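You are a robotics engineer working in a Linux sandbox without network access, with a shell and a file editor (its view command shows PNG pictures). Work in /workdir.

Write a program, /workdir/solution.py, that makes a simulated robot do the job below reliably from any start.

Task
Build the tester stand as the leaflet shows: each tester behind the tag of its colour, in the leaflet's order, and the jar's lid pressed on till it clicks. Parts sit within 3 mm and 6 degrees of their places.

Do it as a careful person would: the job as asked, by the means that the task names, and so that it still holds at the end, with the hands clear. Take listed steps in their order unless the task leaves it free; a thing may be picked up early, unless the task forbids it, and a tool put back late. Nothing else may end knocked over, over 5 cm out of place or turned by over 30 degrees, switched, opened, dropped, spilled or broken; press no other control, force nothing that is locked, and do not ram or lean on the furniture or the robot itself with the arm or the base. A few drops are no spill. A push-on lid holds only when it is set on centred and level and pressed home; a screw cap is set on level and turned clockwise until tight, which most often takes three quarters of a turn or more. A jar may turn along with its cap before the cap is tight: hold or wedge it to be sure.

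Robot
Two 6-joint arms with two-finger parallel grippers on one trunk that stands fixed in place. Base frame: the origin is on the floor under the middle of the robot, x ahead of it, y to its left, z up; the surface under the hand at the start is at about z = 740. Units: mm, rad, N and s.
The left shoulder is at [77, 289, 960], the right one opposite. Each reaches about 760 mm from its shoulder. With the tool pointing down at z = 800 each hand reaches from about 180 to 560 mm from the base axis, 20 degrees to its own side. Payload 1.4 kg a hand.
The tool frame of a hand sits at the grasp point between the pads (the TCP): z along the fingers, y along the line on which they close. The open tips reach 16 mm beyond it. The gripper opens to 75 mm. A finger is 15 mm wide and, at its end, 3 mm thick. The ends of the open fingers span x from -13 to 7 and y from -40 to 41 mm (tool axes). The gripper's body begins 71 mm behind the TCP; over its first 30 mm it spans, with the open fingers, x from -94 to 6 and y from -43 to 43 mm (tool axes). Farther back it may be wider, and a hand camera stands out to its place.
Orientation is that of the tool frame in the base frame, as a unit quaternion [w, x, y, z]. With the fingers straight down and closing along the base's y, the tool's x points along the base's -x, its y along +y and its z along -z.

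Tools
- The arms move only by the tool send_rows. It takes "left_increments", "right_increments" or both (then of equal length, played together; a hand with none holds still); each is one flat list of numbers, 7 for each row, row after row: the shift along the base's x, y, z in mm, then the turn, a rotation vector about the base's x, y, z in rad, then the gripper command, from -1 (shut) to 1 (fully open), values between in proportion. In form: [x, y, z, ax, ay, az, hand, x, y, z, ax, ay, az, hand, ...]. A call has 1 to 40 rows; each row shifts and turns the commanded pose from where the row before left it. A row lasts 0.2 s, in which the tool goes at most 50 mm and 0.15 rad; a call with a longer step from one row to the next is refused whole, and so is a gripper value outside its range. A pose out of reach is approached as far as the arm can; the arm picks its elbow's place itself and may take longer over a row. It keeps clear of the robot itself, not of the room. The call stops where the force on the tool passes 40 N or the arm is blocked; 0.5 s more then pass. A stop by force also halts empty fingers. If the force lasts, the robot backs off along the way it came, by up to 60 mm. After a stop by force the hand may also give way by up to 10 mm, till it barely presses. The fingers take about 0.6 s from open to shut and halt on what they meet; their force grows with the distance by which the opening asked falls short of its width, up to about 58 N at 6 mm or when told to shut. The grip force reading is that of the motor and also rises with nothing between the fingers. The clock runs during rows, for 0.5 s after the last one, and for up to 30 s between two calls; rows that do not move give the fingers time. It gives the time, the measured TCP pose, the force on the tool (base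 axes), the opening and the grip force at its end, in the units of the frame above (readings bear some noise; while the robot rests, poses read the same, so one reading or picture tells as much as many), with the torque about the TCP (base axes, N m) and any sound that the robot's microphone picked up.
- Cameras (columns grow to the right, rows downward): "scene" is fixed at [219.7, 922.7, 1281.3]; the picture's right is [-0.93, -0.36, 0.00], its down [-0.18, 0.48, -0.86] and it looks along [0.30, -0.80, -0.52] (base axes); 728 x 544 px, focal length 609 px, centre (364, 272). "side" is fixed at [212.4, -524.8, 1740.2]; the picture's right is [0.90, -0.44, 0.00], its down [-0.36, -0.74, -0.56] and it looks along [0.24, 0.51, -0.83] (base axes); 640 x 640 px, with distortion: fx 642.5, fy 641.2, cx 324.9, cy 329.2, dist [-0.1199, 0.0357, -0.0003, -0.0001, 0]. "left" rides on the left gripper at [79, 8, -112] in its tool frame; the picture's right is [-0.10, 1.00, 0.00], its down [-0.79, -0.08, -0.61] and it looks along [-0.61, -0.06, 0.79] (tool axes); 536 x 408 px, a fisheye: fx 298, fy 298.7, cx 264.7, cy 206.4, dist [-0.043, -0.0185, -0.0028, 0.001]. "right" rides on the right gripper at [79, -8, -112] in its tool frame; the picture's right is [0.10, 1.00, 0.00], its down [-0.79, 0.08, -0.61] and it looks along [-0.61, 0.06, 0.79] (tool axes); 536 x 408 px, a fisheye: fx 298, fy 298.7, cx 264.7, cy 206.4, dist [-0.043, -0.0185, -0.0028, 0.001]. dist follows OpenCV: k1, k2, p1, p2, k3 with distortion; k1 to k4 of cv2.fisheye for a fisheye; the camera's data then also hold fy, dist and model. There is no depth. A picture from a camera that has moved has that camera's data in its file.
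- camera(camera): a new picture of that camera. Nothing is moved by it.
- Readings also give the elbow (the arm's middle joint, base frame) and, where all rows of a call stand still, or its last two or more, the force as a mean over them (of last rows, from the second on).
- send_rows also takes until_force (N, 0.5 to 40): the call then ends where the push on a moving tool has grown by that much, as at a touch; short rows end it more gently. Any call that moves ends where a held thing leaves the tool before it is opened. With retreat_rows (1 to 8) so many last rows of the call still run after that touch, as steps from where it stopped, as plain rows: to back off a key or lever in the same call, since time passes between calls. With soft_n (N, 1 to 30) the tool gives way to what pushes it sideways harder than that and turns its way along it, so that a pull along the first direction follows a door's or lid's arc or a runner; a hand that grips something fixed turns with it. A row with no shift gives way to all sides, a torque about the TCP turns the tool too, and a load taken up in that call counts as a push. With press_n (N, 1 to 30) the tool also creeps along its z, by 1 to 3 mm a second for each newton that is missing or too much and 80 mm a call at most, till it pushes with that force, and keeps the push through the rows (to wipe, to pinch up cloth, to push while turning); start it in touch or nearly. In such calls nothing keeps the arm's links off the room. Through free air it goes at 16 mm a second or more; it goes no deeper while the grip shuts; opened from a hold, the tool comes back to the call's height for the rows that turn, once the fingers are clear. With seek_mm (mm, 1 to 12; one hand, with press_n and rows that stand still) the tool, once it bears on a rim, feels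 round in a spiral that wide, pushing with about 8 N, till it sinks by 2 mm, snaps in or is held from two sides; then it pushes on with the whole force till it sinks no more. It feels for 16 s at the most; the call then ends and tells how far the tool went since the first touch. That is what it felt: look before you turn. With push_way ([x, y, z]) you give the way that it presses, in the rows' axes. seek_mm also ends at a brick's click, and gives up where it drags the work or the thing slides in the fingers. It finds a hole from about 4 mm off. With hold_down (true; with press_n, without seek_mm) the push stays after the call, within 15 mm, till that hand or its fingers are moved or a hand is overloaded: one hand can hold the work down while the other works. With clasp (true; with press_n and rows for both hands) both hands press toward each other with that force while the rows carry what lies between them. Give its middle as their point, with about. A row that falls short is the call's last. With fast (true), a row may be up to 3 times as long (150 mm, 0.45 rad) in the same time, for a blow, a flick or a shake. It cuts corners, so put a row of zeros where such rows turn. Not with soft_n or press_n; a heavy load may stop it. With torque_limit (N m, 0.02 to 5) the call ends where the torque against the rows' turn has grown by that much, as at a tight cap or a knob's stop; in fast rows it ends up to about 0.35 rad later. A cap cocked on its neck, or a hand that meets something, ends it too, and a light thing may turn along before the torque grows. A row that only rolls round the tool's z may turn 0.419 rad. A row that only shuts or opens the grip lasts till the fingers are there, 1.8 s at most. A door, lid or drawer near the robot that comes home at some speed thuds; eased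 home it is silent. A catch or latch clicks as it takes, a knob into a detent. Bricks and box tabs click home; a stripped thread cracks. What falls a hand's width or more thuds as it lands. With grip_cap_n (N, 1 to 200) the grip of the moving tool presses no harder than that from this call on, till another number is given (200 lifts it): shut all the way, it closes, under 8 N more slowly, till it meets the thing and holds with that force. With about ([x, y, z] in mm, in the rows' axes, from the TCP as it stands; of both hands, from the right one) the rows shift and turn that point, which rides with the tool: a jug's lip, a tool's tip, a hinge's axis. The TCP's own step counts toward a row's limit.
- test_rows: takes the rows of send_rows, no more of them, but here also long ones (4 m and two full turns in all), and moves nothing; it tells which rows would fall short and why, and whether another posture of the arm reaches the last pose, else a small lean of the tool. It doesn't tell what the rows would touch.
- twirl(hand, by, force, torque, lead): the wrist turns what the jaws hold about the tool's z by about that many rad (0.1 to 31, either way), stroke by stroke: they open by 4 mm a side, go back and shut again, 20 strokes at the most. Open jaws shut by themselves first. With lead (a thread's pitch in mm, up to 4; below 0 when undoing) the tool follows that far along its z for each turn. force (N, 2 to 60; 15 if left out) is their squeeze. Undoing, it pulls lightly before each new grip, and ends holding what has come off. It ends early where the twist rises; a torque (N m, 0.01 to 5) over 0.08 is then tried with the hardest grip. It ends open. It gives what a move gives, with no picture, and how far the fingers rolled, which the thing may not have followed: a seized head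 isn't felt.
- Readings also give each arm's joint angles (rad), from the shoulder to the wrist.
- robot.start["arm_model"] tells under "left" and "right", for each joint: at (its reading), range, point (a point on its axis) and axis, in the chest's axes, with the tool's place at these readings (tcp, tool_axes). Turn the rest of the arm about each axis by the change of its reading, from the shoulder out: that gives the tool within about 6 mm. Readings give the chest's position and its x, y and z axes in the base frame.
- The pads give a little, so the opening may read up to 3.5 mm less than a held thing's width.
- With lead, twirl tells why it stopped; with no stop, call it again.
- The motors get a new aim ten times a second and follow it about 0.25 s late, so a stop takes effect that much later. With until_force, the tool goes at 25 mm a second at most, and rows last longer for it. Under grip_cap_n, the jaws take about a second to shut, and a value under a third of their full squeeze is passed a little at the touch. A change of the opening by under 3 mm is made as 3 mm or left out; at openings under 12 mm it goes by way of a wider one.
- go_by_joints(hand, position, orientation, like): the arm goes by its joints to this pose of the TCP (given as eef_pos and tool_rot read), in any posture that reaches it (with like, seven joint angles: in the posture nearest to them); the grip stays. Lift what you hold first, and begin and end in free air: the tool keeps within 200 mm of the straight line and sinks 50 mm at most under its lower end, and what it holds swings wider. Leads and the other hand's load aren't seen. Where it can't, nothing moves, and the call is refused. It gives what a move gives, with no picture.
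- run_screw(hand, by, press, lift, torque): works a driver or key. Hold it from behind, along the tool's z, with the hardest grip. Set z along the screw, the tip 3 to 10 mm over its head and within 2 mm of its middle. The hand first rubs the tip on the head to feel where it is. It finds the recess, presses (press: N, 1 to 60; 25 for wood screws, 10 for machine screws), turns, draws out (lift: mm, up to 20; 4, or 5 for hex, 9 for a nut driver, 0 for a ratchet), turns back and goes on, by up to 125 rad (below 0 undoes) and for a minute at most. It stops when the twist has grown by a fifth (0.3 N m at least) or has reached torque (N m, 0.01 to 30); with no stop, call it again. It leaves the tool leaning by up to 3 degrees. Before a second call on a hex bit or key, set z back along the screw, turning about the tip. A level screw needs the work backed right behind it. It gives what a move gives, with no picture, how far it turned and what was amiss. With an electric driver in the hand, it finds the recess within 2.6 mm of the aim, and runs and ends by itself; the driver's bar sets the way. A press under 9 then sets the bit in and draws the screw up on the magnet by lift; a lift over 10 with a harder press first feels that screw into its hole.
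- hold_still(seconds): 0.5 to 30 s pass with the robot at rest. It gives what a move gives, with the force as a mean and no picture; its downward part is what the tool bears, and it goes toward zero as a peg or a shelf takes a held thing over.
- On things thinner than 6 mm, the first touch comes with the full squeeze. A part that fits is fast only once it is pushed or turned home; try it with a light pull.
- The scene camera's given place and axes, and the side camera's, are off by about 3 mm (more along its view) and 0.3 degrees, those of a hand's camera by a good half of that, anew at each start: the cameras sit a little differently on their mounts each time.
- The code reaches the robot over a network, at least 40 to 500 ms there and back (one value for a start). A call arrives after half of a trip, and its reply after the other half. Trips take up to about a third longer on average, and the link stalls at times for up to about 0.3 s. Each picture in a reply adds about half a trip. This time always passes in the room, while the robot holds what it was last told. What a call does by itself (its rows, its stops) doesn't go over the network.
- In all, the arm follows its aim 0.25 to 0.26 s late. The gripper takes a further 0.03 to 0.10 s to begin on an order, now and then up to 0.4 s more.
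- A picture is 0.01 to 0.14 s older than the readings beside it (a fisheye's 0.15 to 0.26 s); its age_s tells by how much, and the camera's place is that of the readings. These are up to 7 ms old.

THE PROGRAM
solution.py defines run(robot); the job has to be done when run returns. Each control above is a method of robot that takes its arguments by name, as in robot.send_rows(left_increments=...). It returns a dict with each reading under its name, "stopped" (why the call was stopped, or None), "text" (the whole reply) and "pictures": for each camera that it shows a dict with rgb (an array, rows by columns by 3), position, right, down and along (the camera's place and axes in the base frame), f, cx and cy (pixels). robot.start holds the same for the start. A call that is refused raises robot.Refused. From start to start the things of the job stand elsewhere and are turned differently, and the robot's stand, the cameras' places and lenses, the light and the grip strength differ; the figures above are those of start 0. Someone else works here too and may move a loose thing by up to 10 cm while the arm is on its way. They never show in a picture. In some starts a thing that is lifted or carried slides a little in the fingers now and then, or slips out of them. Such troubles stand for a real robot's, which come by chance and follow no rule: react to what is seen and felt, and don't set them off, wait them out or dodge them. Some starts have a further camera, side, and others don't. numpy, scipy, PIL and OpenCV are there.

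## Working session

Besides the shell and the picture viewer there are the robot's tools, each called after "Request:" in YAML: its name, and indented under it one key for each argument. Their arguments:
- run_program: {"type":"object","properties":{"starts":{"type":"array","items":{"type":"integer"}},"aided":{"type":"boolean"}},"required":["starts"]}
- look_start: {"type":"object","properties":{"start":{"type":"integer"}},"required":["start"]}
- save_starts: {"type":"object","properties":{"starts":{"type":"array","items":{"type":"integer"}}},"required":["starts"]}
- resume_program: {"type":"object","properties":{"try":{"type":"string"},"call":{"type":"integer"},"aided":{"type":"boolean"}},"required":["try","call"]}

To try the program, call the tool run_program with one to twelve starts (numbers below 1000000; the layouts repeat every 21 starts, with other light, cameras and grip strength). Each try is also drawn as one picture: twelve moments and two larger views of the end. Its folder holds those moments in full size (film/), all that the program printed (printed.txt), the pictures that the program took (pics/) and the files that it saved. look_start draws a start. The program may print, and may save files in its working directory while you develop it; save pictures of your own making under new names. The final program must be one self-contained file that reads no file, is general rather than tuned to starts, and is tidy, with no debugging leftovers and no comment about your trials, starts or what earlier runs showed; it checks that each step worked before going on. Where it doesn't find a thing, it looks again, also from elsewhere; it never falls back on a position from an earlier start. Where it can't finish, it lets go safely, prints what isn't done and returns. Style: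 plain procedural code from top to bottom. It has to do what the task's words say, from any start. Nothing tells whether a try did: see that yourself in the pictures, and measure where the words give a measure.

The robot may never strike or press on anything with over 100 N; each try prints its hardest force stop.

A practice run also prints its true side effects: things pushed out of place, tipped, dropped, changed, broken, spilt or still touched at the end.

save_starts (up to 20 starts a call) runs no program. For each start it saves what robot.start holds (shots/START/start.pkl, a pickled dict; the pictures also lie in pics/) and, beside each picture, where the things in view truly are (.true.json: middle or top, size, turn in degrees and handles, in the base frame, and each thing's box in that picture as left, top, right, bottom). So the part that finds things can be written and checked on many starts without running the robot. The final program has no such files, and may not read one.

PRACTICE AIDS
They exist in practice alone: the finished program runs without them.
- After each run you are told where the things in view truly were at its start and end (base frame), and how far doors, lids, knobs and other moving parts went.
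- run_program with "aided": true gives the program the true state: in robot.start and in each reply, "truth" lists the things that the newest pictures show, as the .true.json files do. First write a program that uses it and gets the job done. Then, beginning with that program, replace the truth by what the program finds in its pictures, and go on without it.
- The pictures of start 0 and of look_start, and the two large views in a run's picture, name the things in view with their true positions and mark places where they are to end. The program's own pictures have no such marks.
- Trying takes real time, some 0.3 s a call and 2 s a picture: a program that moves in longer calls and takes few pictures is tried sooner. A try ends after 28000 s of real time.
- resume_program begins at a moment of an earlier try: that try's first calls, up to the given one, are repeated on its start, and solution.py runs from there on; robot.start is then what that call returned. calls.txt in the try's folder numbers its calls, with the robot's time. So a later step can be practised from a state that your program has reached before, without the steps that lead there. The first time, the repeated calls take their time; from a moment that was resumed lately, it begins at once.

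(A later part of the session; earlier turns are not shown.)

```bash
cd /workdir; cat dev/vis.py; cat dev/parts.py; cat dims.json
```

```text
from geo import *
from scipy.spatial import ConvexHull
MAT=dict(table=(128,160,135),stone=(215,175,160),well=(150,115,105),slot=(65,50,45),wood=(160,108,62),hole=(70,45,25),
 white=(215,213,200),board=(38,32,36),tray=(92,95,98),rail=(118,120,118),gold=(190,145,35),brass=(150,115,20),dark=(45,35,15),lid=(48,46,44),glass=(135,135,132),
 paper=(200,200,190),rim=(92,95,98),strips=(150,150,140),finger=(52,52,48),beans=(70,45,35),wall=(175,178,165),
 red=(185,40,50),orange=(220,110,35),yellow=(215,185,35),green=(45,140,60),blue=(45,90,185),purple=(120,60,165))
def hull(V,mat,edges=True):
    V=np.array(V,float);H=ConvexHull(V)
    planes=[]
    for e in H.equations:
        if not any(np.abs(e-p).max()<1e-4 for p in planes):planes.append(e)
    planes=np.array(planes);V=V[H.vertices];on=np.abs(V@planes[:,:3].T+planes[:,3])<1e-4
    E=[(V[i],V[j]) for i in range(len(V)) for j in range(i) if (on[i]&on[j]).sum()>=2] if edges else []
    return dict(planes=planes,V=V,mat=mat,edges=E)
def box(x,y,z,mat,edges=True): return hull([(a,b,c) for a in x for b in y for c in z],mat,edges)
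def patch(x,y,z,mat):
    s=box(x,y,(z-1,z+0.02),mat);s['edges']=[e for e in s['edges'] if min(e[0][2],e[1][2])>z];return s
def cyl(x,y,z,r,mat,rims=(0,1),limb=True):
    return dict(cyl=(x,y,z[0],z[1],r),mat=mat,rims=[z[k] for k in rims],limb=limb,V=np.array([(x-r,y-r,z[0]),(x+r,y+r,z[1])]))
def disc(x,y,z,r,mat): return cyl(x,y,(z-1,z+0.02),r,mat,(1,),False)
def shape(solids,counts=None,step=2.0):
    P,Tn,G,cn=[],[],[],[]
    def num(L):
        cn.append(max(2,int(L/step)) if counts is None else counts[len(cn)]);return cn[-1]
    for k,s in enumerate(solids):
        for a,b in s.get('edges',[]):
            L=np.linalg.norm(b-a);n=num(L);f=(np.arange(n)+0.5)/n
            P.append(a+f[:,None]*(b-a));Tn.append(np.tile((b-a)/L,(n,1)))
        for z in s.get('rims',[]):
            x,y,_,_,r=s['cyl'];n=num(6.3*r);a=np.arange(n)*2*np.pi/n
            P.append(np.c_[x+r*np.cos(a),y+r*np.sin(a),np.full(n,z)]);Tn.append(np.c_[-np.sin(a),np.cos(a),np.zeros(n)])
    nfix=sum(map(len,P));limbs=[]
    for s in solids:
        if s.get('limb'):
            x,y,z0,z1,r=s['cyl'];n=num(z1-z0)
            for sg in(-1,1):
                P.append(np.c_[np.full(n,x),np.full(n,y),z0+(np.arange(n)+0.5)/n*(z1-z0)]);Tn.append(np.tile([0,0,1.],(n,1)));limbs.append(np.full(n,sg*r))
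    V=np.vstack([s['V'] for s in solids])
    if not P: P=[np.zeros((0,3))];Tn=[np.zeros((0,3))]
    return dict(solids=solids,P=np.vstack(P),T=np.vstack(Tn),G=np.concatenate([np.full(len(p),k) for k,p in enumerate(P)]),
        limb=np.concatenate([np.zeros(nfix)]+limbs),lo=V.min(0),hi=V.max(0),counts=cn)
def edge_points(sh,eye):
    P=sh['P'].copy();k=sh['limb']!=0
    if k.any():
        r=sh['limb'][k];d=eye[:2]-P[k,:2];L=np.linalg.norm(d,axis=1);d/=L[:,None]
        c=np.minimum(np.abs(r)/L,1);s=np.sqrt(1-c*c)
        P[k,:2]+=(np.abs(r)*c)[:,None]*d+(r*s)[:,None]*np.c_[-d[:,1],d[:,0]]
    return P
def hit(s,o,D):
    if 'planes' in s:
        N=s['planes'][:,:3];den=D@N.T;t=-(N@o+s['planes'][:,3])/np.where(np.abs(den)<1e-9,1e-9,den)
        tin=np.where(den<=-1e-9,t,-np.inf);k=tin.argmax(1);t0=tin[np.arange(len(D)),k];t1=np.where(den>-1e-9,t,np.inf).min(1)
        return t0,t1,N[k]
    x,y,z0,z1,r=s['cyl'];p=o[:2]-(x,y);a=(D[:,:2]**2).sum(1)+1e-12;b=D[:,:2]@p;q=b*b-a*(p@p-r*r);sq=np.sqrt(np.maximum(q,0))
    dz=np.where(np.abs(D[:,2])<1e-9,1e-9,D[:,2]);ta,tb=(z0-o[2])/dz,(z1-o[2])/dz
    ts=(-b-sq)/a;tz=np.minimum(ta,tb);t0=np.maximum(ts,tz);t1=np.where(q>0,np.minimum((-b+sq)/a,np.maximum(ta,tb)),-np.inf)
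    N=np.where((ts>tz)[:,None],np.c_[(p+ts[:,None]*D[:,:2])/r,np.zeros(len(D))],np.c_[np.zeros((len(D),2)),-np.sign(dz)])
    return t0,t1,N
def cast(items,o,D,full=False):
    """items: (shape, world pose). Depth, log colour, item index along the rays."""
    t=np.where(D[:,2]<-1e-3,(740-o[2])/np.minimum(D[:,2],-1e-3),5000);p=o+t[:,None]*D
    on=(p[:,0]>130)&(p[:,0]<950)&(np.abs(p[:,1]-80)<650)&(t<5000)
    col=np.where(on[:,None],MAT['table'],MAT['wall']).astype(float);who=np.where(on,-1,-2);t=np.where(on,t,5000)
    mats=np.where(on,'table','wall').astype('U8');nz=np.ones(len(D))
    for k,(sh,W) in enumerate(items):
        R=W[:3,:3];ol=(o-W[:3,3])@R;Dl=D@R
        iv=1/np.where(np.abs(Dl)<1e-9,1e-9,Dl);a,b=(sh['lo']-ol)*iv,(sh['hi']-ol)*iv
        t0,t1=np.minimum(a,b).max(1),np.maximum(a,b).min(1);I=np.nonzero((t0<t1)&(t1>0)&(t0<t))[0]
        if not len(I):continue
        Dl=Dl[I]
        for s in sh['solids']:
            t0,t1,N=hit(s,ol,Dl);m=(t0<t1)&(t0>0)&(t0<t[I]);J=I[m]
            if not len(J):continue
            t[J]=t0[m];who[J]=k;z=N[m]@R[2]
            col[J]=np.array(MAT[s['mat']])*(SHADE.get(s['mat'],0.66)+(1-SHADE.get(s['mat'],0.66))*np.maximum(z,-0.3))[:,None]
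            if full:mats[J]=s['mat'];nz[J]=z
    return (t,col,who,mats,nz) if full else (t,col,who)
SHADE={'rim':0.55,'strips':1.0,'finger':1.0,'paper':1.0,'white':0.8,'board':0.8}
def render(items,p,C,k=1):
    H,W=p['rgb'].shape[:2];uv=np.stack(np.meshgrid((np.arange(W*k)+.5)/k-.5,(np.arange(H*k)+.5)/k-.5),-1).reshape(-1,2)
    return cast(items,C[:3,3],ray(p,uv+PIX)@C[:3,:3].T)[1].reshape(H*k,W*k,3)
PIX=0.5
def pix(p,Pc): return proj(p,Pc)-PIX
def lg(c): return np.log(c+10.0)
def samples(items,use,p,C,gap=3.0):
    """Visible model edges in a picture."""
    o=C[:3,3];Ci=inv(C);H,W=p['rgb'].shape[:2];A=[]
    for k in use:
        sh,Wk=items[k];P=ap(Wk,edge_points(sh,ap(inv(Wk),o)));Tn=sh['T']@Wk[:3,:3].T
        Pc=ap(Ci,P);uv=pix(p,Pc);tg=pix(p,Pc+0.5*Tn@C[:3,:3])-uv;L=np.linalg.norm(tg,axis=1)+1e-9
        ok=(Pc[:,2]>0.45*np.linalg.norm(Pc,axis=1))&(uv[:,0]>4)&(uv[:,0]<W-5)&(uv[:,1]>4)&(uv[:,1]<H-5)&(L>0.12*p['f']/np.linalg.norm(Pc,axis=1))
        if p.get('model')=='fisheye':ok&=np.hypot(uv[:,0]-p['cx'],uv[:,1]-p['cy'])<275
        cell=np.floor(np.cumsum(L*4)/gap);ok&=np.r_[True,np.diff(cell)>0][:len(ok)]
        I=np.nonzero(ok)[0]
        A.append((np.full(len(I),k),I,P[I],uv[I],np.c_[-tg[I,1],tg[I,0]]/L[I,None],sh['G'][I]))
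    s=dict(zip(('k','i','P','uv','n','g'),map(np.concatenate,zip(*A))))
    d=s['P']-o;L=np.linalg.norm(d,axis=1);t=cast(items,o,d/L[:,None])[0]
    s=pick(s,t>L-0.6)
    uv=s['uv'][:,None]+np.array([-2.5,-0.4,0.4,2.5])[:,None]*s['n'][:,None]
    t,col,who=cast(items,o,ray(p,uv.reshape(-1,2)+PIX)@C[:3,:3].T)
    c=lg(col).reshape(-1,4,3);who=who.reshape(-1,4);ci,co=c[:,2]-c[:,1],c[:,3]-c[:,0];m=np.linalg.norm(ci,axis=1)+1e-9
    s['dir']=ci/m[:,None];s['con']=m;s['clean']=np.linalg.norm(co-ci,axis=1)<0.35*m;s['ab']=c[:,1:3]
    t=t.reshape(-1,4);L=np.linalg.norm(s['P']-o,axis=1)
    hidden=((t<L[:,None]-6)&(who!=s['k'][:,None])).any(1)
    return pick(s,(m>0.22)&~hidden&(who>-2).all(1))
def pick(s,m): return {k:v[m] for k,v in s.items()}
def look(im,uv):
    uv=uv.astype(np.float32);sh=uv.shape[:-1];uv=uv.reshape(-1,2);n=len(uv);uv=np.vstack([uv,np.zeros((-n%256,2),np.float32)]).reshape(-1,256,2)
    if n==0:return np.zeros(sh+im.shape[2:],np.float32)
    return cv2.remap(im,uv[...,0],uv[...,1],cv2.INTER_LINEAR,borderMode=cv2.BORDER_REPLICATE).reshape(-1,*im.shape[2:])[:n].reshape(sh+im.shape[2:])
def smooth(p,sig):
    key=('blur',sig)
    if key not in p:p[key]=cv2.GaussianBlur(p['rgb'].astype(np.float32),(0,0),sig)
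    return p[key]
def measure(p,s,reach):
    """Offset along the normal to the best fitting edge, and its strength."""
    off=np.arange(-reach-1.5,reach+1.51,0.5);tg=np.c_[s['n'][:,1],-s['n'][:,0]];im=smooth(p,0.7)
    uv=s['uv'][:,None]+off[:,None]*s['n'][:,None]
    I=sum(look(im,uv+a*tg[:,None]) for a in(-1.2,0,1.2))/3
    g=np.einsum('nsc,nc->ns',I[:,4:]-I[:,:-4],s['dir']/np.exp(s['ab'].mean(1)))
    Lg=lg(I);dl=Lg[:,4:]-Lg[:,:-4];gl=np.einsum('nsc,nc->ns',dl,s['dir']);cos=gl/(np.linalg.norm(dl,axis=2)+1e-6)
    off=off[2:-2];peak=(g[:,1:-1]>=g[:,:-2])&(g[:,1:-1]>g[:,2:])
    q=np.clip(gl/(0.3*s['con'][:,None]),0,1.3)*(cos>0.5)*(gl>0.05)
    sc=q[:,1:-1]*peak*np.exp(-0.5*(off[1:-1]/reach)**2);k=sc.argmax(1)+1;r=np.arange(len(k))
    a,b,c=g[r,k-1],g[r,k],g[r,k+1];d=off[k]+0.25*(a-c)/np.minimum(a-2*b+c,-1e-9)
    q=np.where(sc.max(1)>0.1,np.minimum(q[r,k],1),0)
    return np.where(q>0,d,0),q
def pixjac(p,C,P):
    """d(pixel)/d(world twist): n x 2 x 6."""
    Pc=ap(inv(C),P);u=proj(p,Pc);J=np.stack([(proj(p,Pc+0.1*C[a,:3])-u)*10 for a in range(3)],-1)
    return np.concatenate([J,np.cross(P[:,None],J)],-1)
def twist(W):
    """Map a local (shift, turn) of frame W to a world twist."""
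    R,p=W[:3,:3],W[:3,3];A=np.zeros((6,6));A[:3,:3]=R;A[3:,3:]=R;A[:3,3:]=np.cross(p,R.T).T;return A
def bump(d): return T_(rv(d[3:]),d[:3])
def sweep(p,s,B,rng,floor=1.5,n=500):
    """Best z (unit normal prior) for pixel displacements B z."""
    M=B.reshape(-1,B.shape[2]);w,V=np.linalg.eigh(M.T@M/len(B));amp=np.sqrt(np.maximum(w,0));keep=amp>floor*0.5
    if not keep.any():return np.zeros(B.shape[2]),1.0
    V,amp=V[:,keep],amp[keep]
    if len(B)>250:m=rng.permutation(len(B))[:250];s,B=pick(s,m),B[m]
    B=B@V;Z=np.zeros((1,len(amp)));spread=amp*1.3;sig=min(4.0,max(1.0,2**np.round(np.log2(amp.max()/4))))
    while True:
        im=lg(smooth(p,sig));Z=np.vstack([Z,Z[rng.integers(len(Z),size=n)]+rng.normal(size=(n,len(amp)))*spread/amp])
        uv=s['uv']+np.einsum('nak,zk->zna',B,Z);d=look(im,uv+s['n']*sig)-look(im,uv-s['n']*sig)
        g=np.einsum('znc,nc->zn',d,s['dir']);g=1.5*g-0.5*np.linalg.norm(d,axis=2)
        sc=np.clip(g/(0.35*s['con']),-0.3,1).mean(1)-0.006*(Z**2).sum(1)
        o=np.argsort(-sc);Z=Z[o[:10]]
        if spread.max()<0.7:return V@Z[0],sc[o[0]]
        spread=np.minimum(spread,spread.max()*0.55);sig=min(sig,max(1.0,2**np.round(np.log2(spread.max()/1.5))))
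def overlay(p,s,d=None,q=None,k=2,rot=None):
    im=cv2.resize(p['rgb'][...,::-1],None,fx=k,fy=k,interpolation=cv2.INTER_CUBIC);im=np.clip(im*1.2,0,255).astype(np.uint8)
    for i,u in enumerate(s['uv']):
        c=(0,255,0) if q is None or (q[i]>0 and abs(d[i])<1) else (0,0,255)
        cv2.circle(im,tuple(np.round(((u+.5)*k-.5)*16).astype(int)),14,c,-1,cv2.LINE_AA,4)
    return np.ascontiguousarray(im[::-1,::-1]) if (p.get('model')=='fisheye' if rot is None else rot) else im
from vis import *
COL=['red','orange','yellow','green','blue','purple']
D0=dict(pl_x=115,pl_y=95,sl_x=95,sl_w=4.4,sl_y0=-32.4,sl_y1=88.4,we_x=84,we_y=-65,we_r=20.4,sw_p=36,sw_w=16,sw_y0=-84,sw_y1=-66,sw_y2=-63,sw_y3=-45,
 st_x=108,st_y=24,mo_x=95,mo_w=4.4,mo_y0=-10.4,mo_y1=10.4,ho_p=58,ho_y=6,ho_r=13,ts_w=18.4,ts_y0=-17,ts_y1=-13,
 sd_t=4,sd_y0=-60,sd_y1=-10,sd_y2=40,sd_y3=60,sd_z1=42,sd_z2=77,sd_z3=155,te_a=-35,te_b=15,te_w=10,te_h=15,te_c=1.5,no_y0=47.6,no_y1=52.4,no_z=137,
 bd_x=111,bd_t=2,bd_z=60,tg_x=18,tg_t=1.5,tg_z=30,te_r=12,te_z=42,ca_r=9,ca_z=46,ca_top=72,
 cu_r=20,cu_z=55,cu_ri=18,bl_r=9,bl_z=85,ja_r=20,ja_z=32,ja_rn=17.5,ja_top=40,ja_be=15,ja_bz=28,li_r=20,li_z=13,
 lt_x=133,lt_y0=-174,lt_y1=113,lt_z=10,lr_x=118,lr_w=8,lr_z=20,ls_w=10,ls_x0=-123,ls_x1=10,ls_z=18,
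 rt_x=126,rt_y0=-184,rt_y1=92,rr_x=105,rr_w=17.5,rr_z=16,rg_w=8,rg_z=16,rg_y=-113.5,rg_y2=-153.5)
def plate(poly,t,mat): return hull([(x,y,z) for x in(-t,t) for y,z in poly],mat)
D0.update(rim_w=3,rim_z=10)
def tray(x,y0,y1,w,z):
    return [box((-x+w,x-w),(y0+w,y1-w),(0,6),'tray',False)]+[box(a,b,(0,z),'rim') for a,b in(((-x,-x+w),(y0,y1)),((x-w,x),(y0,y1)),((-x+w,x-w),(y0,y0+w)),((-x+w,x-w),(y1-w,y1)))]
def solids(kind,D):
    d=type('d',(),D);pm=lambda a,c=0:(c-a,c+a)
    if kind=='plinth':
        S=[box(pm(d.pl_x),pm(d.pl_y),(0,20),'stone')]
        for s in(-1,1):S+=[patch(pm(d.sl_w,s*d.sl_x),(d.sl_y0,d.sl_y1),20,'slot'),disc(s*d.we_x,d.we_y,20,d.we_r,'well')]
        return S+[patch(pm(d.sw_w,d.sw_p*(k%3-1)),(d.sw_y2,d.sw_y3) if k<3 else(d.sw_y0,d.sw_y1),20,c) for k,c in enumerate(COL)]
    if kind=='step':
        S=[box(pm(d.st_x),pm(d.st_y),(0,16),'wood')]+[patch(pm(d.mo_w,s*d.mo_x),(d.mo_y0,d.mo_y1),16,'hole') for s in(-1,1)]
        for k in(-1,0,1):S+=[disc(k*d.ho_p,d.ho_y,16,d.ho_r,'hole'),patch(pm(d.ts_w,k*d.ho_p),(d.ts_y0,d.ts_y1),16,'hole')]
        return S
    if kind=='side':
        x=pm(d.sd_t);S=[box(x,(d.sd_y0,d.sd_y1),(0,d.sd_z1),'white'),box(x,(d.sd_y1,d.sd_y2),(0,d.sd_z2),'white'),box(x,(d.sd_y2,d.sd_y3),(0,d.no_z),'white'),
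          box(x,(d.sd_y2,d.no_y0),(d.no_z,d.sd_z3),'white'),box(x,(d.no_y1,d.sd_y3),(d.no_z,d.sd_z3),'white')]
        for y,z in((d.te_a,d.sd_z1),(d.te_b,d.sd_z2)):
            w,h,c=d.te_w,d.te_h,d.te_c;S.append(plate([(y-w,z),(y+w,z),(y+w,z+h-c),(y+w-c,z+h),(y-w+c,z+h),(y-w,z+h-c)],d.sd_t,'white'))
        return S
    if kind=='board':return [box(pm(d.bd_x),pm(d.bd_t),(0,d.bd_z),'board')]
    if kind.startswith('tag'):return [box(pm(d.tg_x),pm(d.tg_t),(0,d.tg_z),kind[4:])]
    if kind.startswith('tester'):return [cyl(0,0,(0,d.te_z),d.te_r,kind[7:],()),cyl(0,0,(d.ca_z,d.ca_top),d.ca_r,'gold')]
    if kind=='cup':return [cyl(0,0,(0,d.cu_z),d.cu_r,'brass'),disc(0,0,d.cu_z,d.cu_ri,'dark'),cyl(0,0,(d.cu_z,d.bl_z),d.bl_r,'strips',(),False)]
    if kind=='jar':return [cyl(0,0,(0,d.ja_z),d.ja_r,'glass',(0,)),cyl(0,0,(d.ja_z,d.ja_top),d.ja_rn,'glass',(1,))]
    if kind=='lid':return [cyl(0,0,(0,d.li_z),d.li_r,'lid')]
    if kind=='ltray':
        return tray(d.lt_x,d.lt_y0,d.lt_y1,d.rim_w,d.rim_z)+[box(pm(d.lr_x),pm(d.lr_w),(6,d.lr_z),'rail')]+[box((d.ls_x0,d.ls_x1),pm(d.ls_w,y),(6,d.ls_z),'rail') for y in(45,88)]
    if kind=='rtray':
        return tray(d.rt_x,d.rt_y0,d.rt_y1,d.rim_w,d.rim_z)+[box(pm(d.rr_x),pm(d.rr_w,y),(6,d.rr_z),'rail') for y in(0,60.5)]+[box(pm(d.rr_x),pm(d.rg_w,y),(6,d.rg_z),'rail') for y in(d.rg_y,d.rg_y2)]
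KINDS=['plinth','step','side','board','cup','jar','lid','ltray','rtray']+['tag '+c for c in COL]+['tester '+c for c in COL]
def shapes(D): return {k:shape(solids(k,D)) for k in KINDS}
D0.update(fi_z=15.5,fi_x=6.5,fi_xb=-3,fi_i0=0,fi_o0=2.2,fi_z1=-12,fi_i1=1.0,fi_o1=7.5,fi_xb1=-28,fi_z2=-50,fi_i2=3.3,fi_o2=23.5,fi_xb2=-68)
def finger(sg,D):
    d=type('d',(),D)
    lv=[(d.fi_z,d.fi_i0,d.fi_o0,d.fi_xb),(d.fi_z1,d.fi_i1,d.fi_o1,d.fi_xb1),(d.fi_z2,d.fi_i2,d.fi_o2,d.fi_xb2)]
    ring=[[(x,sg*y,z) for x in(d.fi_x,xb) for y in(i,o)] for z,i,o,xb in lv]
    return [hull(ring[0]+ring[1],'finger'),hull(ring[1]+ring[2],'finger'),box((-94,7),(sg*3.3,sg*24),(-70,-50),'finger',False)]
def palm(): return [box((-90,8),(-44,44),(-88,-62),'finger',False),box((-75,-5),(-30,30),(-190,-88),'finger',False)]
_solids=solids
def solids(kind,D):
    if kind=='finger+':return finger(1,D)
    if kind=='finger-':return finger(-1,D)
    if kind=='palm':return palm()
    return _solids(kind,D)
KINDS+=['finger+','finger-','palm']
{"pl_x": 115, "pl_y": 95, "sl_x": 94.99617708292935, "sl_w": 4.176949065487287, "sl_y0": -32.29864941589112, "sl_y1": 88.0809117199369, "we_x": 83.89555714057647, "we_y": -65.04181375640778, "we_r": 20.39194399882912, "sw_p": 36.033717674604056, "sw_w": 16.314513224786236, "sw_y0": -83.94159800287748, "sw_y1": -66.20230116216925, "sw_y2": -62.99733470249349, "sw_y3": -45.20325901716811, "st_x": 107.97780310545582, "st_y": 24.021079892011425, "mo_x": 95.05110571328089, "mo_w": 4.342463633062193, "mo_y0": -10.303355377936391, "mo_y1": 10.310365927050293, "ho_p": 58.01814612779139, "ho_y": 7.007366933026444, "ho_r": 12.919496778191723, "ts_w": 18.37841616995676, "ts_y0": -17.683488311877422, "ts_y1": -14.193278550580601, "sd_t": 4.2218053996559854, "sd_y0": -59.951136214199686, "sd_y1":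 -9.876398076848506, "sd_y2": 40.26751874993814, "sd_y3": 60.05618049402282, "sd_z1": 41.626995911330646, "sd_z2": 75.62273000680088, "sd_z3": 154.79939318972257, "te_a": -34.94271108185091, "te_b": 15.128833536578961, "te_w": 9.783871890061429, "te_h": 13.954324572347215, "te_c": 1.5, "no_y0": 47.12819564955969, "no_y1": 52.78702054787625, "no_z": 136.1445673306343, "bd_x": 110.68390476370517, "bd_t": 1.8828830363930755, "bd_z": 59.36409364375001, "tg_x": 17.74290299345223, "tg_t": 1.4205422023587544, "tg_z": 30.041989852198896, "te_r": 12.196130331567709, "te_z": 42.26759722022118, "ca_r": 8.600365356987592, "ca_z": 50.36734516070238, "ca_top": 71.4013926928045, "cu_r": 18.82788110791698, "cu_z": 49.7982083969986, "cu_ri": 17.265462502403974, "bl_r": 11, "bl_z": 76, "ja_r": 19.932766502727716, "ja_z": 31.987428120341853, "ja_rn": 18.25705539644577, "ja_top": 42.09771837866485, "ja_be": 15, "ja_bz": 28, "li_r": 21.000753948112717, "li_z": 13.681289356768401, "lt_x": 129.50615736236605, "lt_y0": -171.87175880182104, "lt_y1": 107.25435437533895, "lt_z": 10, "lr_x": 119.97120078441816, "lr_w": 9.279030451226193, "lr_z": 27.397500321140278, "ls_w": 11.0342713866668, "ls_x0": -123.07677288356085, "ls_x1": 13.046204467360957, "ls_z": 19.551174666047732, "rt_x": 128.2671030637054, "rt_y0": -182.88951251840615, "rt_y1": 93.8934025933771, "rr_x": 104.96962288633304, "rr_w": 18.17040941742693, "rr_z": 17.8719320320431, "rg_w": 8.00287401719393, "rg_z": 16.01887321162106, "rg_y": -114.15405103854255, "rg_y2": -154.15068505574337, "rim_w": -0.0033696691831911624, "rim_z": 8.944409993567131, "fi_z": 14.89777249106587, "fi_x": 6.5, "fi_xb": -5.863434290778332, "fi_i0": 0, "fi_o0": 2.5554332108567825, "fi_z1": -12, "fi_i1": 0.2789951424629148, "fi_o1": 7.447611296743802, "fi_xb1": -27.127837620785492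, "fi_z2": -50, "fi_i2": 4.458000482906908, "fi_o2": 23.308658355073927, "fi_xb2": -67.44999434979661}
```

```bash
cd /workdir; for f in tools/ba0.py tools/ba1.py tools/kin.py tools/rect0.py tools/mont.py tools/plot.py dev/e3.py; do echo "## $f"; cat $f; done; ls runs start0 start0/pics shots/0 shots/0/pics
```

```text
## tools/ba0.py
import sys;sys.path[:0]=['dev','tools']
from parts import *
from mont import mont
import pickle,time
np.set_printoptions(precision=2,suppress=True,linewidth=200)
def objects(tr):
    O=[]
    for t in tr:
        n=t['name'];k={'pink stone plinth':'plinth','stepped side':'side','wooden step':'step','name board':'board'}.get(n) or (n.split()[-1]+' '+n.split()[0])
        O.append([k,T_(Rz(t['yaw']),t['centre'][:2]+[t['foot_top_z'][0]])])
    g=lambda k:[o[1] for o in O if o[0]==k][0]
    L=g('board')@T_(p=(0,0,-8));R=g('tester red')@T_(p=(0,0,-8))
    O+=[['ltray',L],['rtray',R],['tag purple',R@T_(p=(0,-154,8))],['tester purple',R@T_(p=(-70,0,8))],['jar',R@T_(p=(-40,-62,6))],['lid',R@T_(p=(40,-62,6))],['cup',L@T_(p=(95,75,6))]]
    return O
def hand_items(SH,E,op): return [(SH['finger+'],E@T_(p=(0,op/2,0))),(SH['finger-'],E@T_(p=(0,-op/2,0))),(SH['palm'],E)]
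def fitcam(items,p,C,sig,rng,X=None,SH=None,op=75):
    C0=C;P=np.diag(np.array(sig)**2);x=np.zeros(6)
    for it,reach in enumerate([0,0,4,3,2,2]):
        its=items+(hand_items(SH,C@inv(X),op) if X is not None else [])
        s=samples(its,range(len(items)),p,C);J=-pixjac(p,C,s['P'])@twist(C)
        if reach==0:
            Lc=np.diag(sig)*(1 if it==0 else 0.25);z,sc=sweep(p,s,J@Lc,rng);dx=Lc@z
        else:
            d,q=measure(p,s,reach);H=np.einsum('na,nak->nk',s['n'],J);dx=np.zeros(6)
            for _ in range(4):
                w=q*np.where(s['clean'],1,0.2)/(1+((d-H@dx)/(0.3*reach))**2)
                dx=np.linalg.solve(H.T*w@H+np.linalg.inv(P),H.T*w@d-np.linalg.solve(P,x))
        x=x+dx;C=C@bump(dx)
    return C,s,d,q
if __name__=='__main__':
  SH=shapes(D0);rng=np.random.default_rng(0);runs=[]
  for run in sys.argv[1:]:
    L=pickle.load(open(f'runs/{run}/log.pkl','rb'));st=L[0][1];O=objects(st['truth']);items=[(SH[k],W) for k,W in O];V=[];ims=[]
    for l in L:
        if l[0]!='pic':continue
        _,c,p,r,_=l;C0=campose(p);t=time.time();hand=c in('left','right')
        X=inv(pose(r,c))@C0 if hand else None
        C,s,d,q=fitcam(items,p,C0,[8,8,8,.05,.05,.04] if hand else [3,3,5,.006,.006,.006],rng,X,SH)
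        ok=((q>0)&(abs(d)<1)).mean()
        V.append(dict(cam=c,p={k:v for k,v in p.items() if isinstance(k,str)},r=r,C=C,X=X,ok=ok))
        im=overlay(p,s,d,q,1);cv2.putText(im,'%d %.2f'%(len(V)-1,ok),(5,20),0,.7,(0,0,255),2);ims.append(im)
    print(run,time.time()-t,np.array([v['ok'] for v in V]))
    runs.append(dict(name=run,O=O,V=V,st=st))
    mont(ims[1:60:5],f'viz/ba_{run}.png',4,0.9)
  pickle.dump(runs,open('ba0.pkl','wb'))
## tools/ba1.py
from ba0 import *
import json,os
runs=pickle.load(open(sys.argv[1],'rb'))
D=dict(D0)
if os.path.exists('dims.json'):D.update({k:v for k,v in json.load(open('dims.json')).items() if k in D})
FIX={'pl_x','pl_y','bl_r','bl_z','ja_be','ja_bz','te_c','fi_z1','fi_z2','fi_x','fi_i0','lt_z'}
names=[k for k in D if k not in FIX]
def dimjac(D):
    SH=shapes(D);dS={k:[] for k in KINDS}
    for k in KINDS:
        if k.split()[-1] in COL[1:]:dS[k]=dS[k.split()[0]+' red'];continue
        src=repr([s['V'].tolist() for s in SH[k]['solids']])
        for j,n in enumerate(names):
            D2=dict(D);D2[n]+=0.02;so=solids(k,D2)
            if repr([s['V'].tolist() for s in so])!=src:
                try:
                    s2=shape(so,SH[k]['counts'])
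                    if len(s2['P'])==len(SH[k]['P']):dS[k].append((j,s2))
                except IndexError:print('topo',k,n)
    return SH,dS
for reach in map(float,sys.argv[2].split(',')):
    SH,dS=dimjac(D);nd=len(names);N=nd;meas=[]
    for R in runs:
        R['io']=N;N+=6*len(R['O']);R['ix']=N;N+=12;R['ic']=N;N+=6*len(R['V'])
        R.setdefault('O0',[o[1].copy() for o in R['O']])
        R.setdefault('X',{h:[v['X'] for v in R['V'] if v['cam']==h][0].copy() for h in('left','right')});R.setdefault('X0',dict(R['X']))
    for R in runs:
        for vi,v in enumerate(R['V']):
            p=dict(v['p']);C=v['C'];items=[(SH[k],W) for k,W in R['O']];kinds=[k for k,W in R['O']];no=len(items)
            if v['X'] is not None:items+=hand_items(SH,C@inv(R['X'][v['cam']]),v['r'][v['cam']+'_opening']);kinds+=['finger+','finger-']
            s=samples(items,range(len(kinds)),p,C);d,q=measure(p,s,reach);v['ok']=((q>0)&(abs(d)<1)).mean()
            J=np.einsum('na,nak->nk',s['n'],pixjac(p,C,s['P']))
            for k in np.unique(s['k']):
                m=(s['k']==k)&(q>0);W=items[k][1];eye=ap(inv(W),C[:3,3])
                if m.sum()<3:continue
                if k<no:cols=[-J[m]@twist(C),J[m]@twist(W)];idx=list(R['ic']+6*vi+np.arange(6))+list(R['io']+6*k+np.arange(6))
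                else:cols=[-J[m]@twist(C)];idx=list(R['ix']+6*(v['cam']=='right')+np.arange(6))
                P0=edge_points(items[k][0],eye)[s['i'][m]]
                for j,s2 in dS[kinds[k]]:
                    cols.append((((edge_points(s2,eye)[s['i'][m]]-P0)/0.02@W[:3,:3].T)*J[m,:3]).sum(1)[:,None]);idx.append(j)
                w=q[m]*np.where(s['clean'][m],1,0.1)*(0.3 if 'tray' in kinds[k] else 1)*(0.1 if k>=no else 1)
                meas.append((np.array(idx),np.hstack(cols),d[m],w,kinds[k]))
    prior=np.zeros(N);x0=np.zeros(N);prior[:nd]=1/2.0**2
    for R in runs:
        for k,(kind,W) in enumerate(R['O']):
            i=R['io']+6*k;e=inv(R['O0'][k])@W;x0[i:i+6]=np.r_[e[:3,3],tv(e[:3,:3])]
            xy=10 if kind in('jar','lid','cup') else 0.5
            prior[i:i+6]=1/np.array([xy,xy,.02,.0003,.0003,.006])**2
        for a,h in enumerate(('left','right')):
            i=R['ix']+6*a;e=inv(R['X0'][h])@R['X'][h];x0[i:i+6]=np.r_[e[:3,3],tv(e[:3,:3])];prior[i:i+6]=1/np.array([1.5,1.5,1.5,.003,.003,.003])**2
        prior[R['ic']:R['ic']+6*len(R['V'])]=np.tile(1/np.array([5,5,5,.03,.03,.03])**2,len(R['V']))
    x=np.zeros(N)
    for it in range(5):
        A=np.diag(prior);b=-prior*x0
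        for idx,H,d,w,_ in meas:
            ww=w/(1+((d-H@x[idx])/(0.25*reach))**2);A[np.ix_(idx,idx)]+=H.T*ww@H;b[idx]+=H.T*ww@d
        x=np.linalg.solve(A,b)
    for j,n in enumerate(names):D[n]+=x[j]
    for R in runs:
        for k,o in enumerate(R['O']):o[1]=o[1]@bump(x[R['io']+6*k:][:6])
        for a,h in enumerate(('left','right')):R['X'][h]=R['X'][h]@bump(x[R['ix']+6*a:][:6])
        for k,v in enumerate(R['V']):v['C']=v['C']@bump(x[R['ic']+6*k:][:6])
    res={}
    for idx,H,d,w,k in meas:res.setdefault(k.split()[0],[]).append((d-H@x[idx])[w>0.09])
    print(reach,np.mean([v['ok'] for R in runs for v in R['V']]),{k:round(float(np.median(abs(np.concatenate(v)))),2) for k,v in res.items()})
print(', '.join('%s=%.2f'%kv for kv in D.items()))
for R in runs:
    g=lambda k:[o[1] for o in R['O'] if o[0]==k][0]
    print([(inv(g(a))@g(b))[:2,3] for a,b in(('rtray','jar'),('rtray','lid'),('ltray','cup'))],[R['X'][h][:3,3] for h in R['X']])
json.dump(D,open('dims.json','w'));pickle.dump(runs,open('ba1.pkl','wb'))
## tools/kin.py
from ba0 import *
from plot import *
runs=pickle.load(open('ba1.pkl','rb'));ims=[];dat={}
for R in runs:
  for h in('left','right'):
    m=R['st']['arm_model'][h];Q=[];DQ=[];EE=[]
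    for v in R['V']:
        if v['cam']!=h:continue
        E=campose(v['p'])@inv(v['X']);q=np.array(v['r'][h+'_joint angles']);Et=v['C']@inv(R['X'][h])
        Q.append(q);DQ.append(ik(m,Et,q)[0]-q);e=inv(E)@Et;EE.append(np.r_[Et[:3,3]-E[:3,3],np.degrees(tv(e[:3,:3]))])
    Q,DQ,EE=map(np.array,(Q,DQ,EE));dat[R['name'],h]=(Q,DQ)
    print(R['name'],h,'pos/rot err mean',EE.mean(0),'std',EE.std(0),'dq',DQ.mean(0)[JI]*1e3,DQ.std(0)[JI]*1e3)
for j in JI:
    for h in('left','right'):ims.append(plot([(Q[:,j],DQ[:,j]*1e3) for (n,hh),(Q,DQ) in dat.items() if hh==h],f'{h} j{j}',(450,260),True))
grid(ims,4,'viz/a.png')
## tools/rect0.py
import sys;sys.path[:0]=['dev','tools']
from geo import *
import pickle,json,glob
def truth(s):
    T={}
    for f in glob.glob(f'shots/{s}/pics/*.true.json'):
        for t in json.load(open(f))['things']: T[(t['name'],tuple(t['centre']))]=t
    return [t for k,t in sorted(T.items())]
def rect(p,C,O,u,v,ur,vr,k=3):
    U,V=np.meshgrid(np.arange(ur[0],ur[1],1/k),np.arange(vr[1],vr[0],-1/k))
    P=ap(inv(C)@O,U[...,None]*np.array(u,float)+V[...,None]*np.array(v,float))
    uv=proj(p,P).astype(np.float32)
    return cv2.remap(p['rgb'],uv[...,0],uv[...,1],cv2.INTER_CUBIC)
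def gridon(im,ur,vr,k,step=10):
    im=np.ascontiguousarray(np.clip(im,0,255).astype(np.uint8)[...,::-1])
    for u in range(int(np.ceil(ur[0]/step))*step,int(ur[1]),step):
        x=int((u-ur[0])*k);cv2.line(im,(x,0),(x,6),(0,0,255))
        if u%(2*step)==0:cv2.putText(im,str(u),(x-10,16),0,0.35,(0,0,255))
        for v in range(int(np.ceil(vr[0]/step))*step,int(vr[1]),step):
            cv2.circle(im,(x,int((vr[1]-v)*k)),1,(255,0,0),-1)
    for v in range(int(np.ceil(vr[0]/step))*step,int(vr[1]),step):
        if v%(2*step)==0:cv2.putText(im,str(v),(0,int((vr[1]-v)*k)+4),0,0.35,(0,0,255))
    return im
if __name__=='__main__':
  from mont import mont
  out=[]
  for name,cam,off,u,v,ur,vr,k in [('plinth','side',(0,0,10),(1,0,0),(0,1,0),(-125,125),(-105,105),3),('name board','scene',(0,0,-32),(1,0,0),(0,1,0),(-150,170),(-190,140),2.5),('red tester','side',(0,0,-28),(1,0,0),(0,1,0),(-150,150),(-200,120),2.5),('stepped','scene',(-4,0,0),(0,1,0),(0,0,1),(-80,80),(-90,90),4)]:
    A=[]
    for s in range(40):
        st=pickle.load(open(f'shots/{s}/start.pkl','rb'));p=st['pictures'][cam]
        t=[t for t in truth(s) if name in t['name']][0]
        A.append(rect(p,campose(p),T_(Rz(t['yaw']),t['centre'])@T_(p=off),u,v,ur,vr,k))
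    out.append(gridon(np.median(A,0)*1.2,ur,vr,k))
  mont(out,'viz/a.png',2)
## tools/mont.py
import sys,cv2,numpy as np
def mont(files,out,cols=3,scale=1.0,rot=False):
    ims=[]
    for f in files:
        im=cv2.imread(f) if isinstance(f,str) else f
        if rot: im=im[::-1,::-1].copy()
        im=cv2.resize(im,None,fx=scale,fy=scale,interpolation=cv2.INTER_CUBIC if scale>1 else cv2.INTER_AREA)
        if isinstance(f,str): cv2.putText(im,f.split('/')[-1][:-4],(5,18),0,0.6,(0,0,255),2)
        ims.append(im)
    H=max(i.shape[0] for i in ims);W=max(i.shape[1] for i in ims)
    ims=[cv2.copyMakeBorder(i,0,H-i.shape[0],0,W-i.shape[1],0) for i in ims]
    cols=min(cols,len(ims))
    while len(ims)%cols: ims.append(np.zeros_like(ims[0]))
    cv2.imwrite(out,np.vstack([np.hstack(ims[k:k+cols]) for k in range(0,len(ims),cols)]))
if __name__=='__main__':
    a=sys.argv
    mont(a[5:],a[1],int(a[2]),float(a[3]),a[4]=='r')
## tools/plot.py
import numpy as np,cv2
COL=[(200,0,0),(0,140,0),(0,0,220),(0,150,200),(180,0,180),(150,150,0),(60,60,60)]
def plot(series,title='',size=(600,300),dots=False,eq=False):
    W,H=size;im=np.full((H,W,3),255,np.uint8)
    xs=np.concatenate([np.asarray(s[0],float) for s in series]);ys=np.concatenate([np.asarray(s[1],float) for s in series])
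    x0,x1,y0,y1=xs.min(),xs.max()+1e-9,ys.min(),ys.max()+1e-9
    f=lambda x,y:(int(55+(x-x0)/(x1-x0)*(W-65)),int(H-20-(y-y0)/(y1-y0)*(H-40)))
    for v in np.linspace(y0,y1,5): cv2.line(im,f(x0,v),f(x1,v),(225,225,225));cv2.putText(im,'%.3g'%v,(0,f(x0,v)[1]+4),0,0.4,(0,0,0))
    if y0<0<y1: cv2.line(im,f(x0,0),f(x1,0),(150,150,150))
    for v in np.linspace(x0,x1,5): cv2.putText(im,'%.3g'%v,(f(v,y0)[0]-20,H-4),0,0.4,(0,0,0))
    for i,s in enumerate(series):
        P=[f(a,b) for a,b in zip(s[0],s[1])]
        if not dots: cv2.polylines(im,[np.array(P)],False,COL[i%7],1,cv2.LINE_AA)
        for p in P: cv2.circle(im,p,2,COL[i%7],-1)
    cv2.putText(im,title,(60,14),0,0.5,(0,0,0));return im
def grid(ims,cols,out):
    ims=list(ims)
    while len(ims)%cols: ims.append(np.zeros_like(ims[0]))
    cv2.imwrite(out,np.vstack([np.hstack(ims[k:k+cols]) for k in range(0,len(ims),cols)]))
## dev/e3.py
def hand_pts():
    P=[(x,y,16) for x in(-13,7) for y in(-41,41)]+[(x,y,z) for x in(-94,-45,6) for y in(-50,0,50) for z in(-71,-101,-160,-240)]
    P+=[(79+a,b,-112+c) for a in(-5,25) for b in(-25,25) for c in(-20,15)]+[(40,0,-120),(-50,-41,-30),(-50,41,-30)]
    return np.array(P,float)
def clearance(T,truth):
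    P=ap(T,hand_pts());c=(P[:,2]-775).min()
    c=min(c,((P-[735,0,740])@[-0.875,0,0.485]).min())
    for t in truth:
        L=np.abs((P-t['centre'])@Rz(t['yaw']))-np.array(t['size'])/2
        c=min(c,np.linalg.norm(np.maximum(L,0),axis=1).min())
    return c
def views(h,X,target,n,truth,rng,dist=(150,260)):
    out=[];b=np.array([60,300 if h=='left' else -300])
    for _ in range(3000):
        tg=np.array(target,float)+rng.uniform(-25,25,3)*[1,1,0]
        az=np.degrees(np.arctan2(*(tg[:2]-b)[::-1]))
        R=down(az+rng.uniform(-25,25),rng.uniform(-15,50),rng.uniform(-95,95))
        if rng.random()<0.5:R=down(az+rng.uniform(-80,80),rng.uniform(-15,40))
        a=np.radians(rng.uniform(8,24));d=R@X[:3,:3]@[0,-np.sin(a),np.cos(a)]
        T=T_(R,tg-d*rng.uniform(*dist)-R@X[:3,3])
        if clearance(T,truth)<38 or T[0,3]<280:continue
        q,e=ik(S.m[h],T,S.q[h]);lo,hi=np.array(S.m[h]['range']).T
        if e>0.1 or q[3]<0.45 or ((q-lo)[JI]<0.06).any() or ((hi-q)[JI]<0.06).any():continue
        out.append((q,T))
        if len(out)==n:break
    return out
def visit(h,V,truth):
    while V:
        V.sort(key=lambda v:np.abs(v[0]-S.q[h]).sum());q,T=V.pop(0)
        if min(clearance(fk(S.m[h],S.q[h]+(q-S.q[h])*k),truth) for k in np.linspace(0,1,15))<30:
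            for A in(S.C[h],T):
                qq=ik(S.m[h],A,q)[0];qq[1]-=0.4;jmove(h,qq)
        jmove(h,q,rest=1);snap(h)
def run(robot):
    init(robot);rng=np.random.default_rng(int(S.r['left_eef_pos'][0]))
    tr=S.r['truth'];get=lambda n:[t['centre'] for t in tr if n in t['name']]
    X={h:inv(pose(S.r,h))@campose(S.r['pictures'][h]) for h in S.C}
    h='left'
    visit(h,views(h,X[h],get('plinth')[0],10,tr,rng),tr)
    for s in get('wooden'): visit(h,views(h,X[h],s,5,tr,rng,(150,220)),tr)
    visit(h,views(h,X[h],get('side')[0],9,tr,rng,(150,300)),tr)
    visit(h,views(h,X[h],np.array(get('name')[0])+[60,-70,0],6,tr,rng),tr)
    jmove(h,ik(S.m[h],T_(down(30,0),(300,450,1000)))[0]);snap('scene');snap('side')
    h='right'
    visit(h,views(h,X[h],get('plinth')[0],6,tr,rng),tr)
    visit(h,views(h,X[h],get('red tester')[0],7,tr,rng,(140,240)),tr)
    visit(h,views(h,X[h],(np.array(get('red tester')[0])+get('green scent')[0])/2,7,tr,rng,(140,200)),tr)
    visit(h,views(h,X[h],get('green scent')[0],6,tr,rng,(130,200)),tr)
    jmove(h,ik(S.m[h],T_(down(-30,0),(300,-480,1000)))[0]);snap('scene');snap('side')
    save()
runs:
002_start1
004_start0
005_start0
006_start0
006_start1
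007_start1
007_start13
007_start4

shots/0:
pics
start.pkl

shots/0/pics:
000_left.json
000_left.png
000_left.true.json
000_right.json
000_right.png
000_right.true.json
000_scene.json
000_scene.png
000_scene.true.json
000_side.json
000_side.png
000_side.true.json

start0:
pics

start0/pics:
000_left.json
000_left.png
000_right.json
000_right.png
000_scene.json
000_scene.png
000_side.json
000_side.png
```

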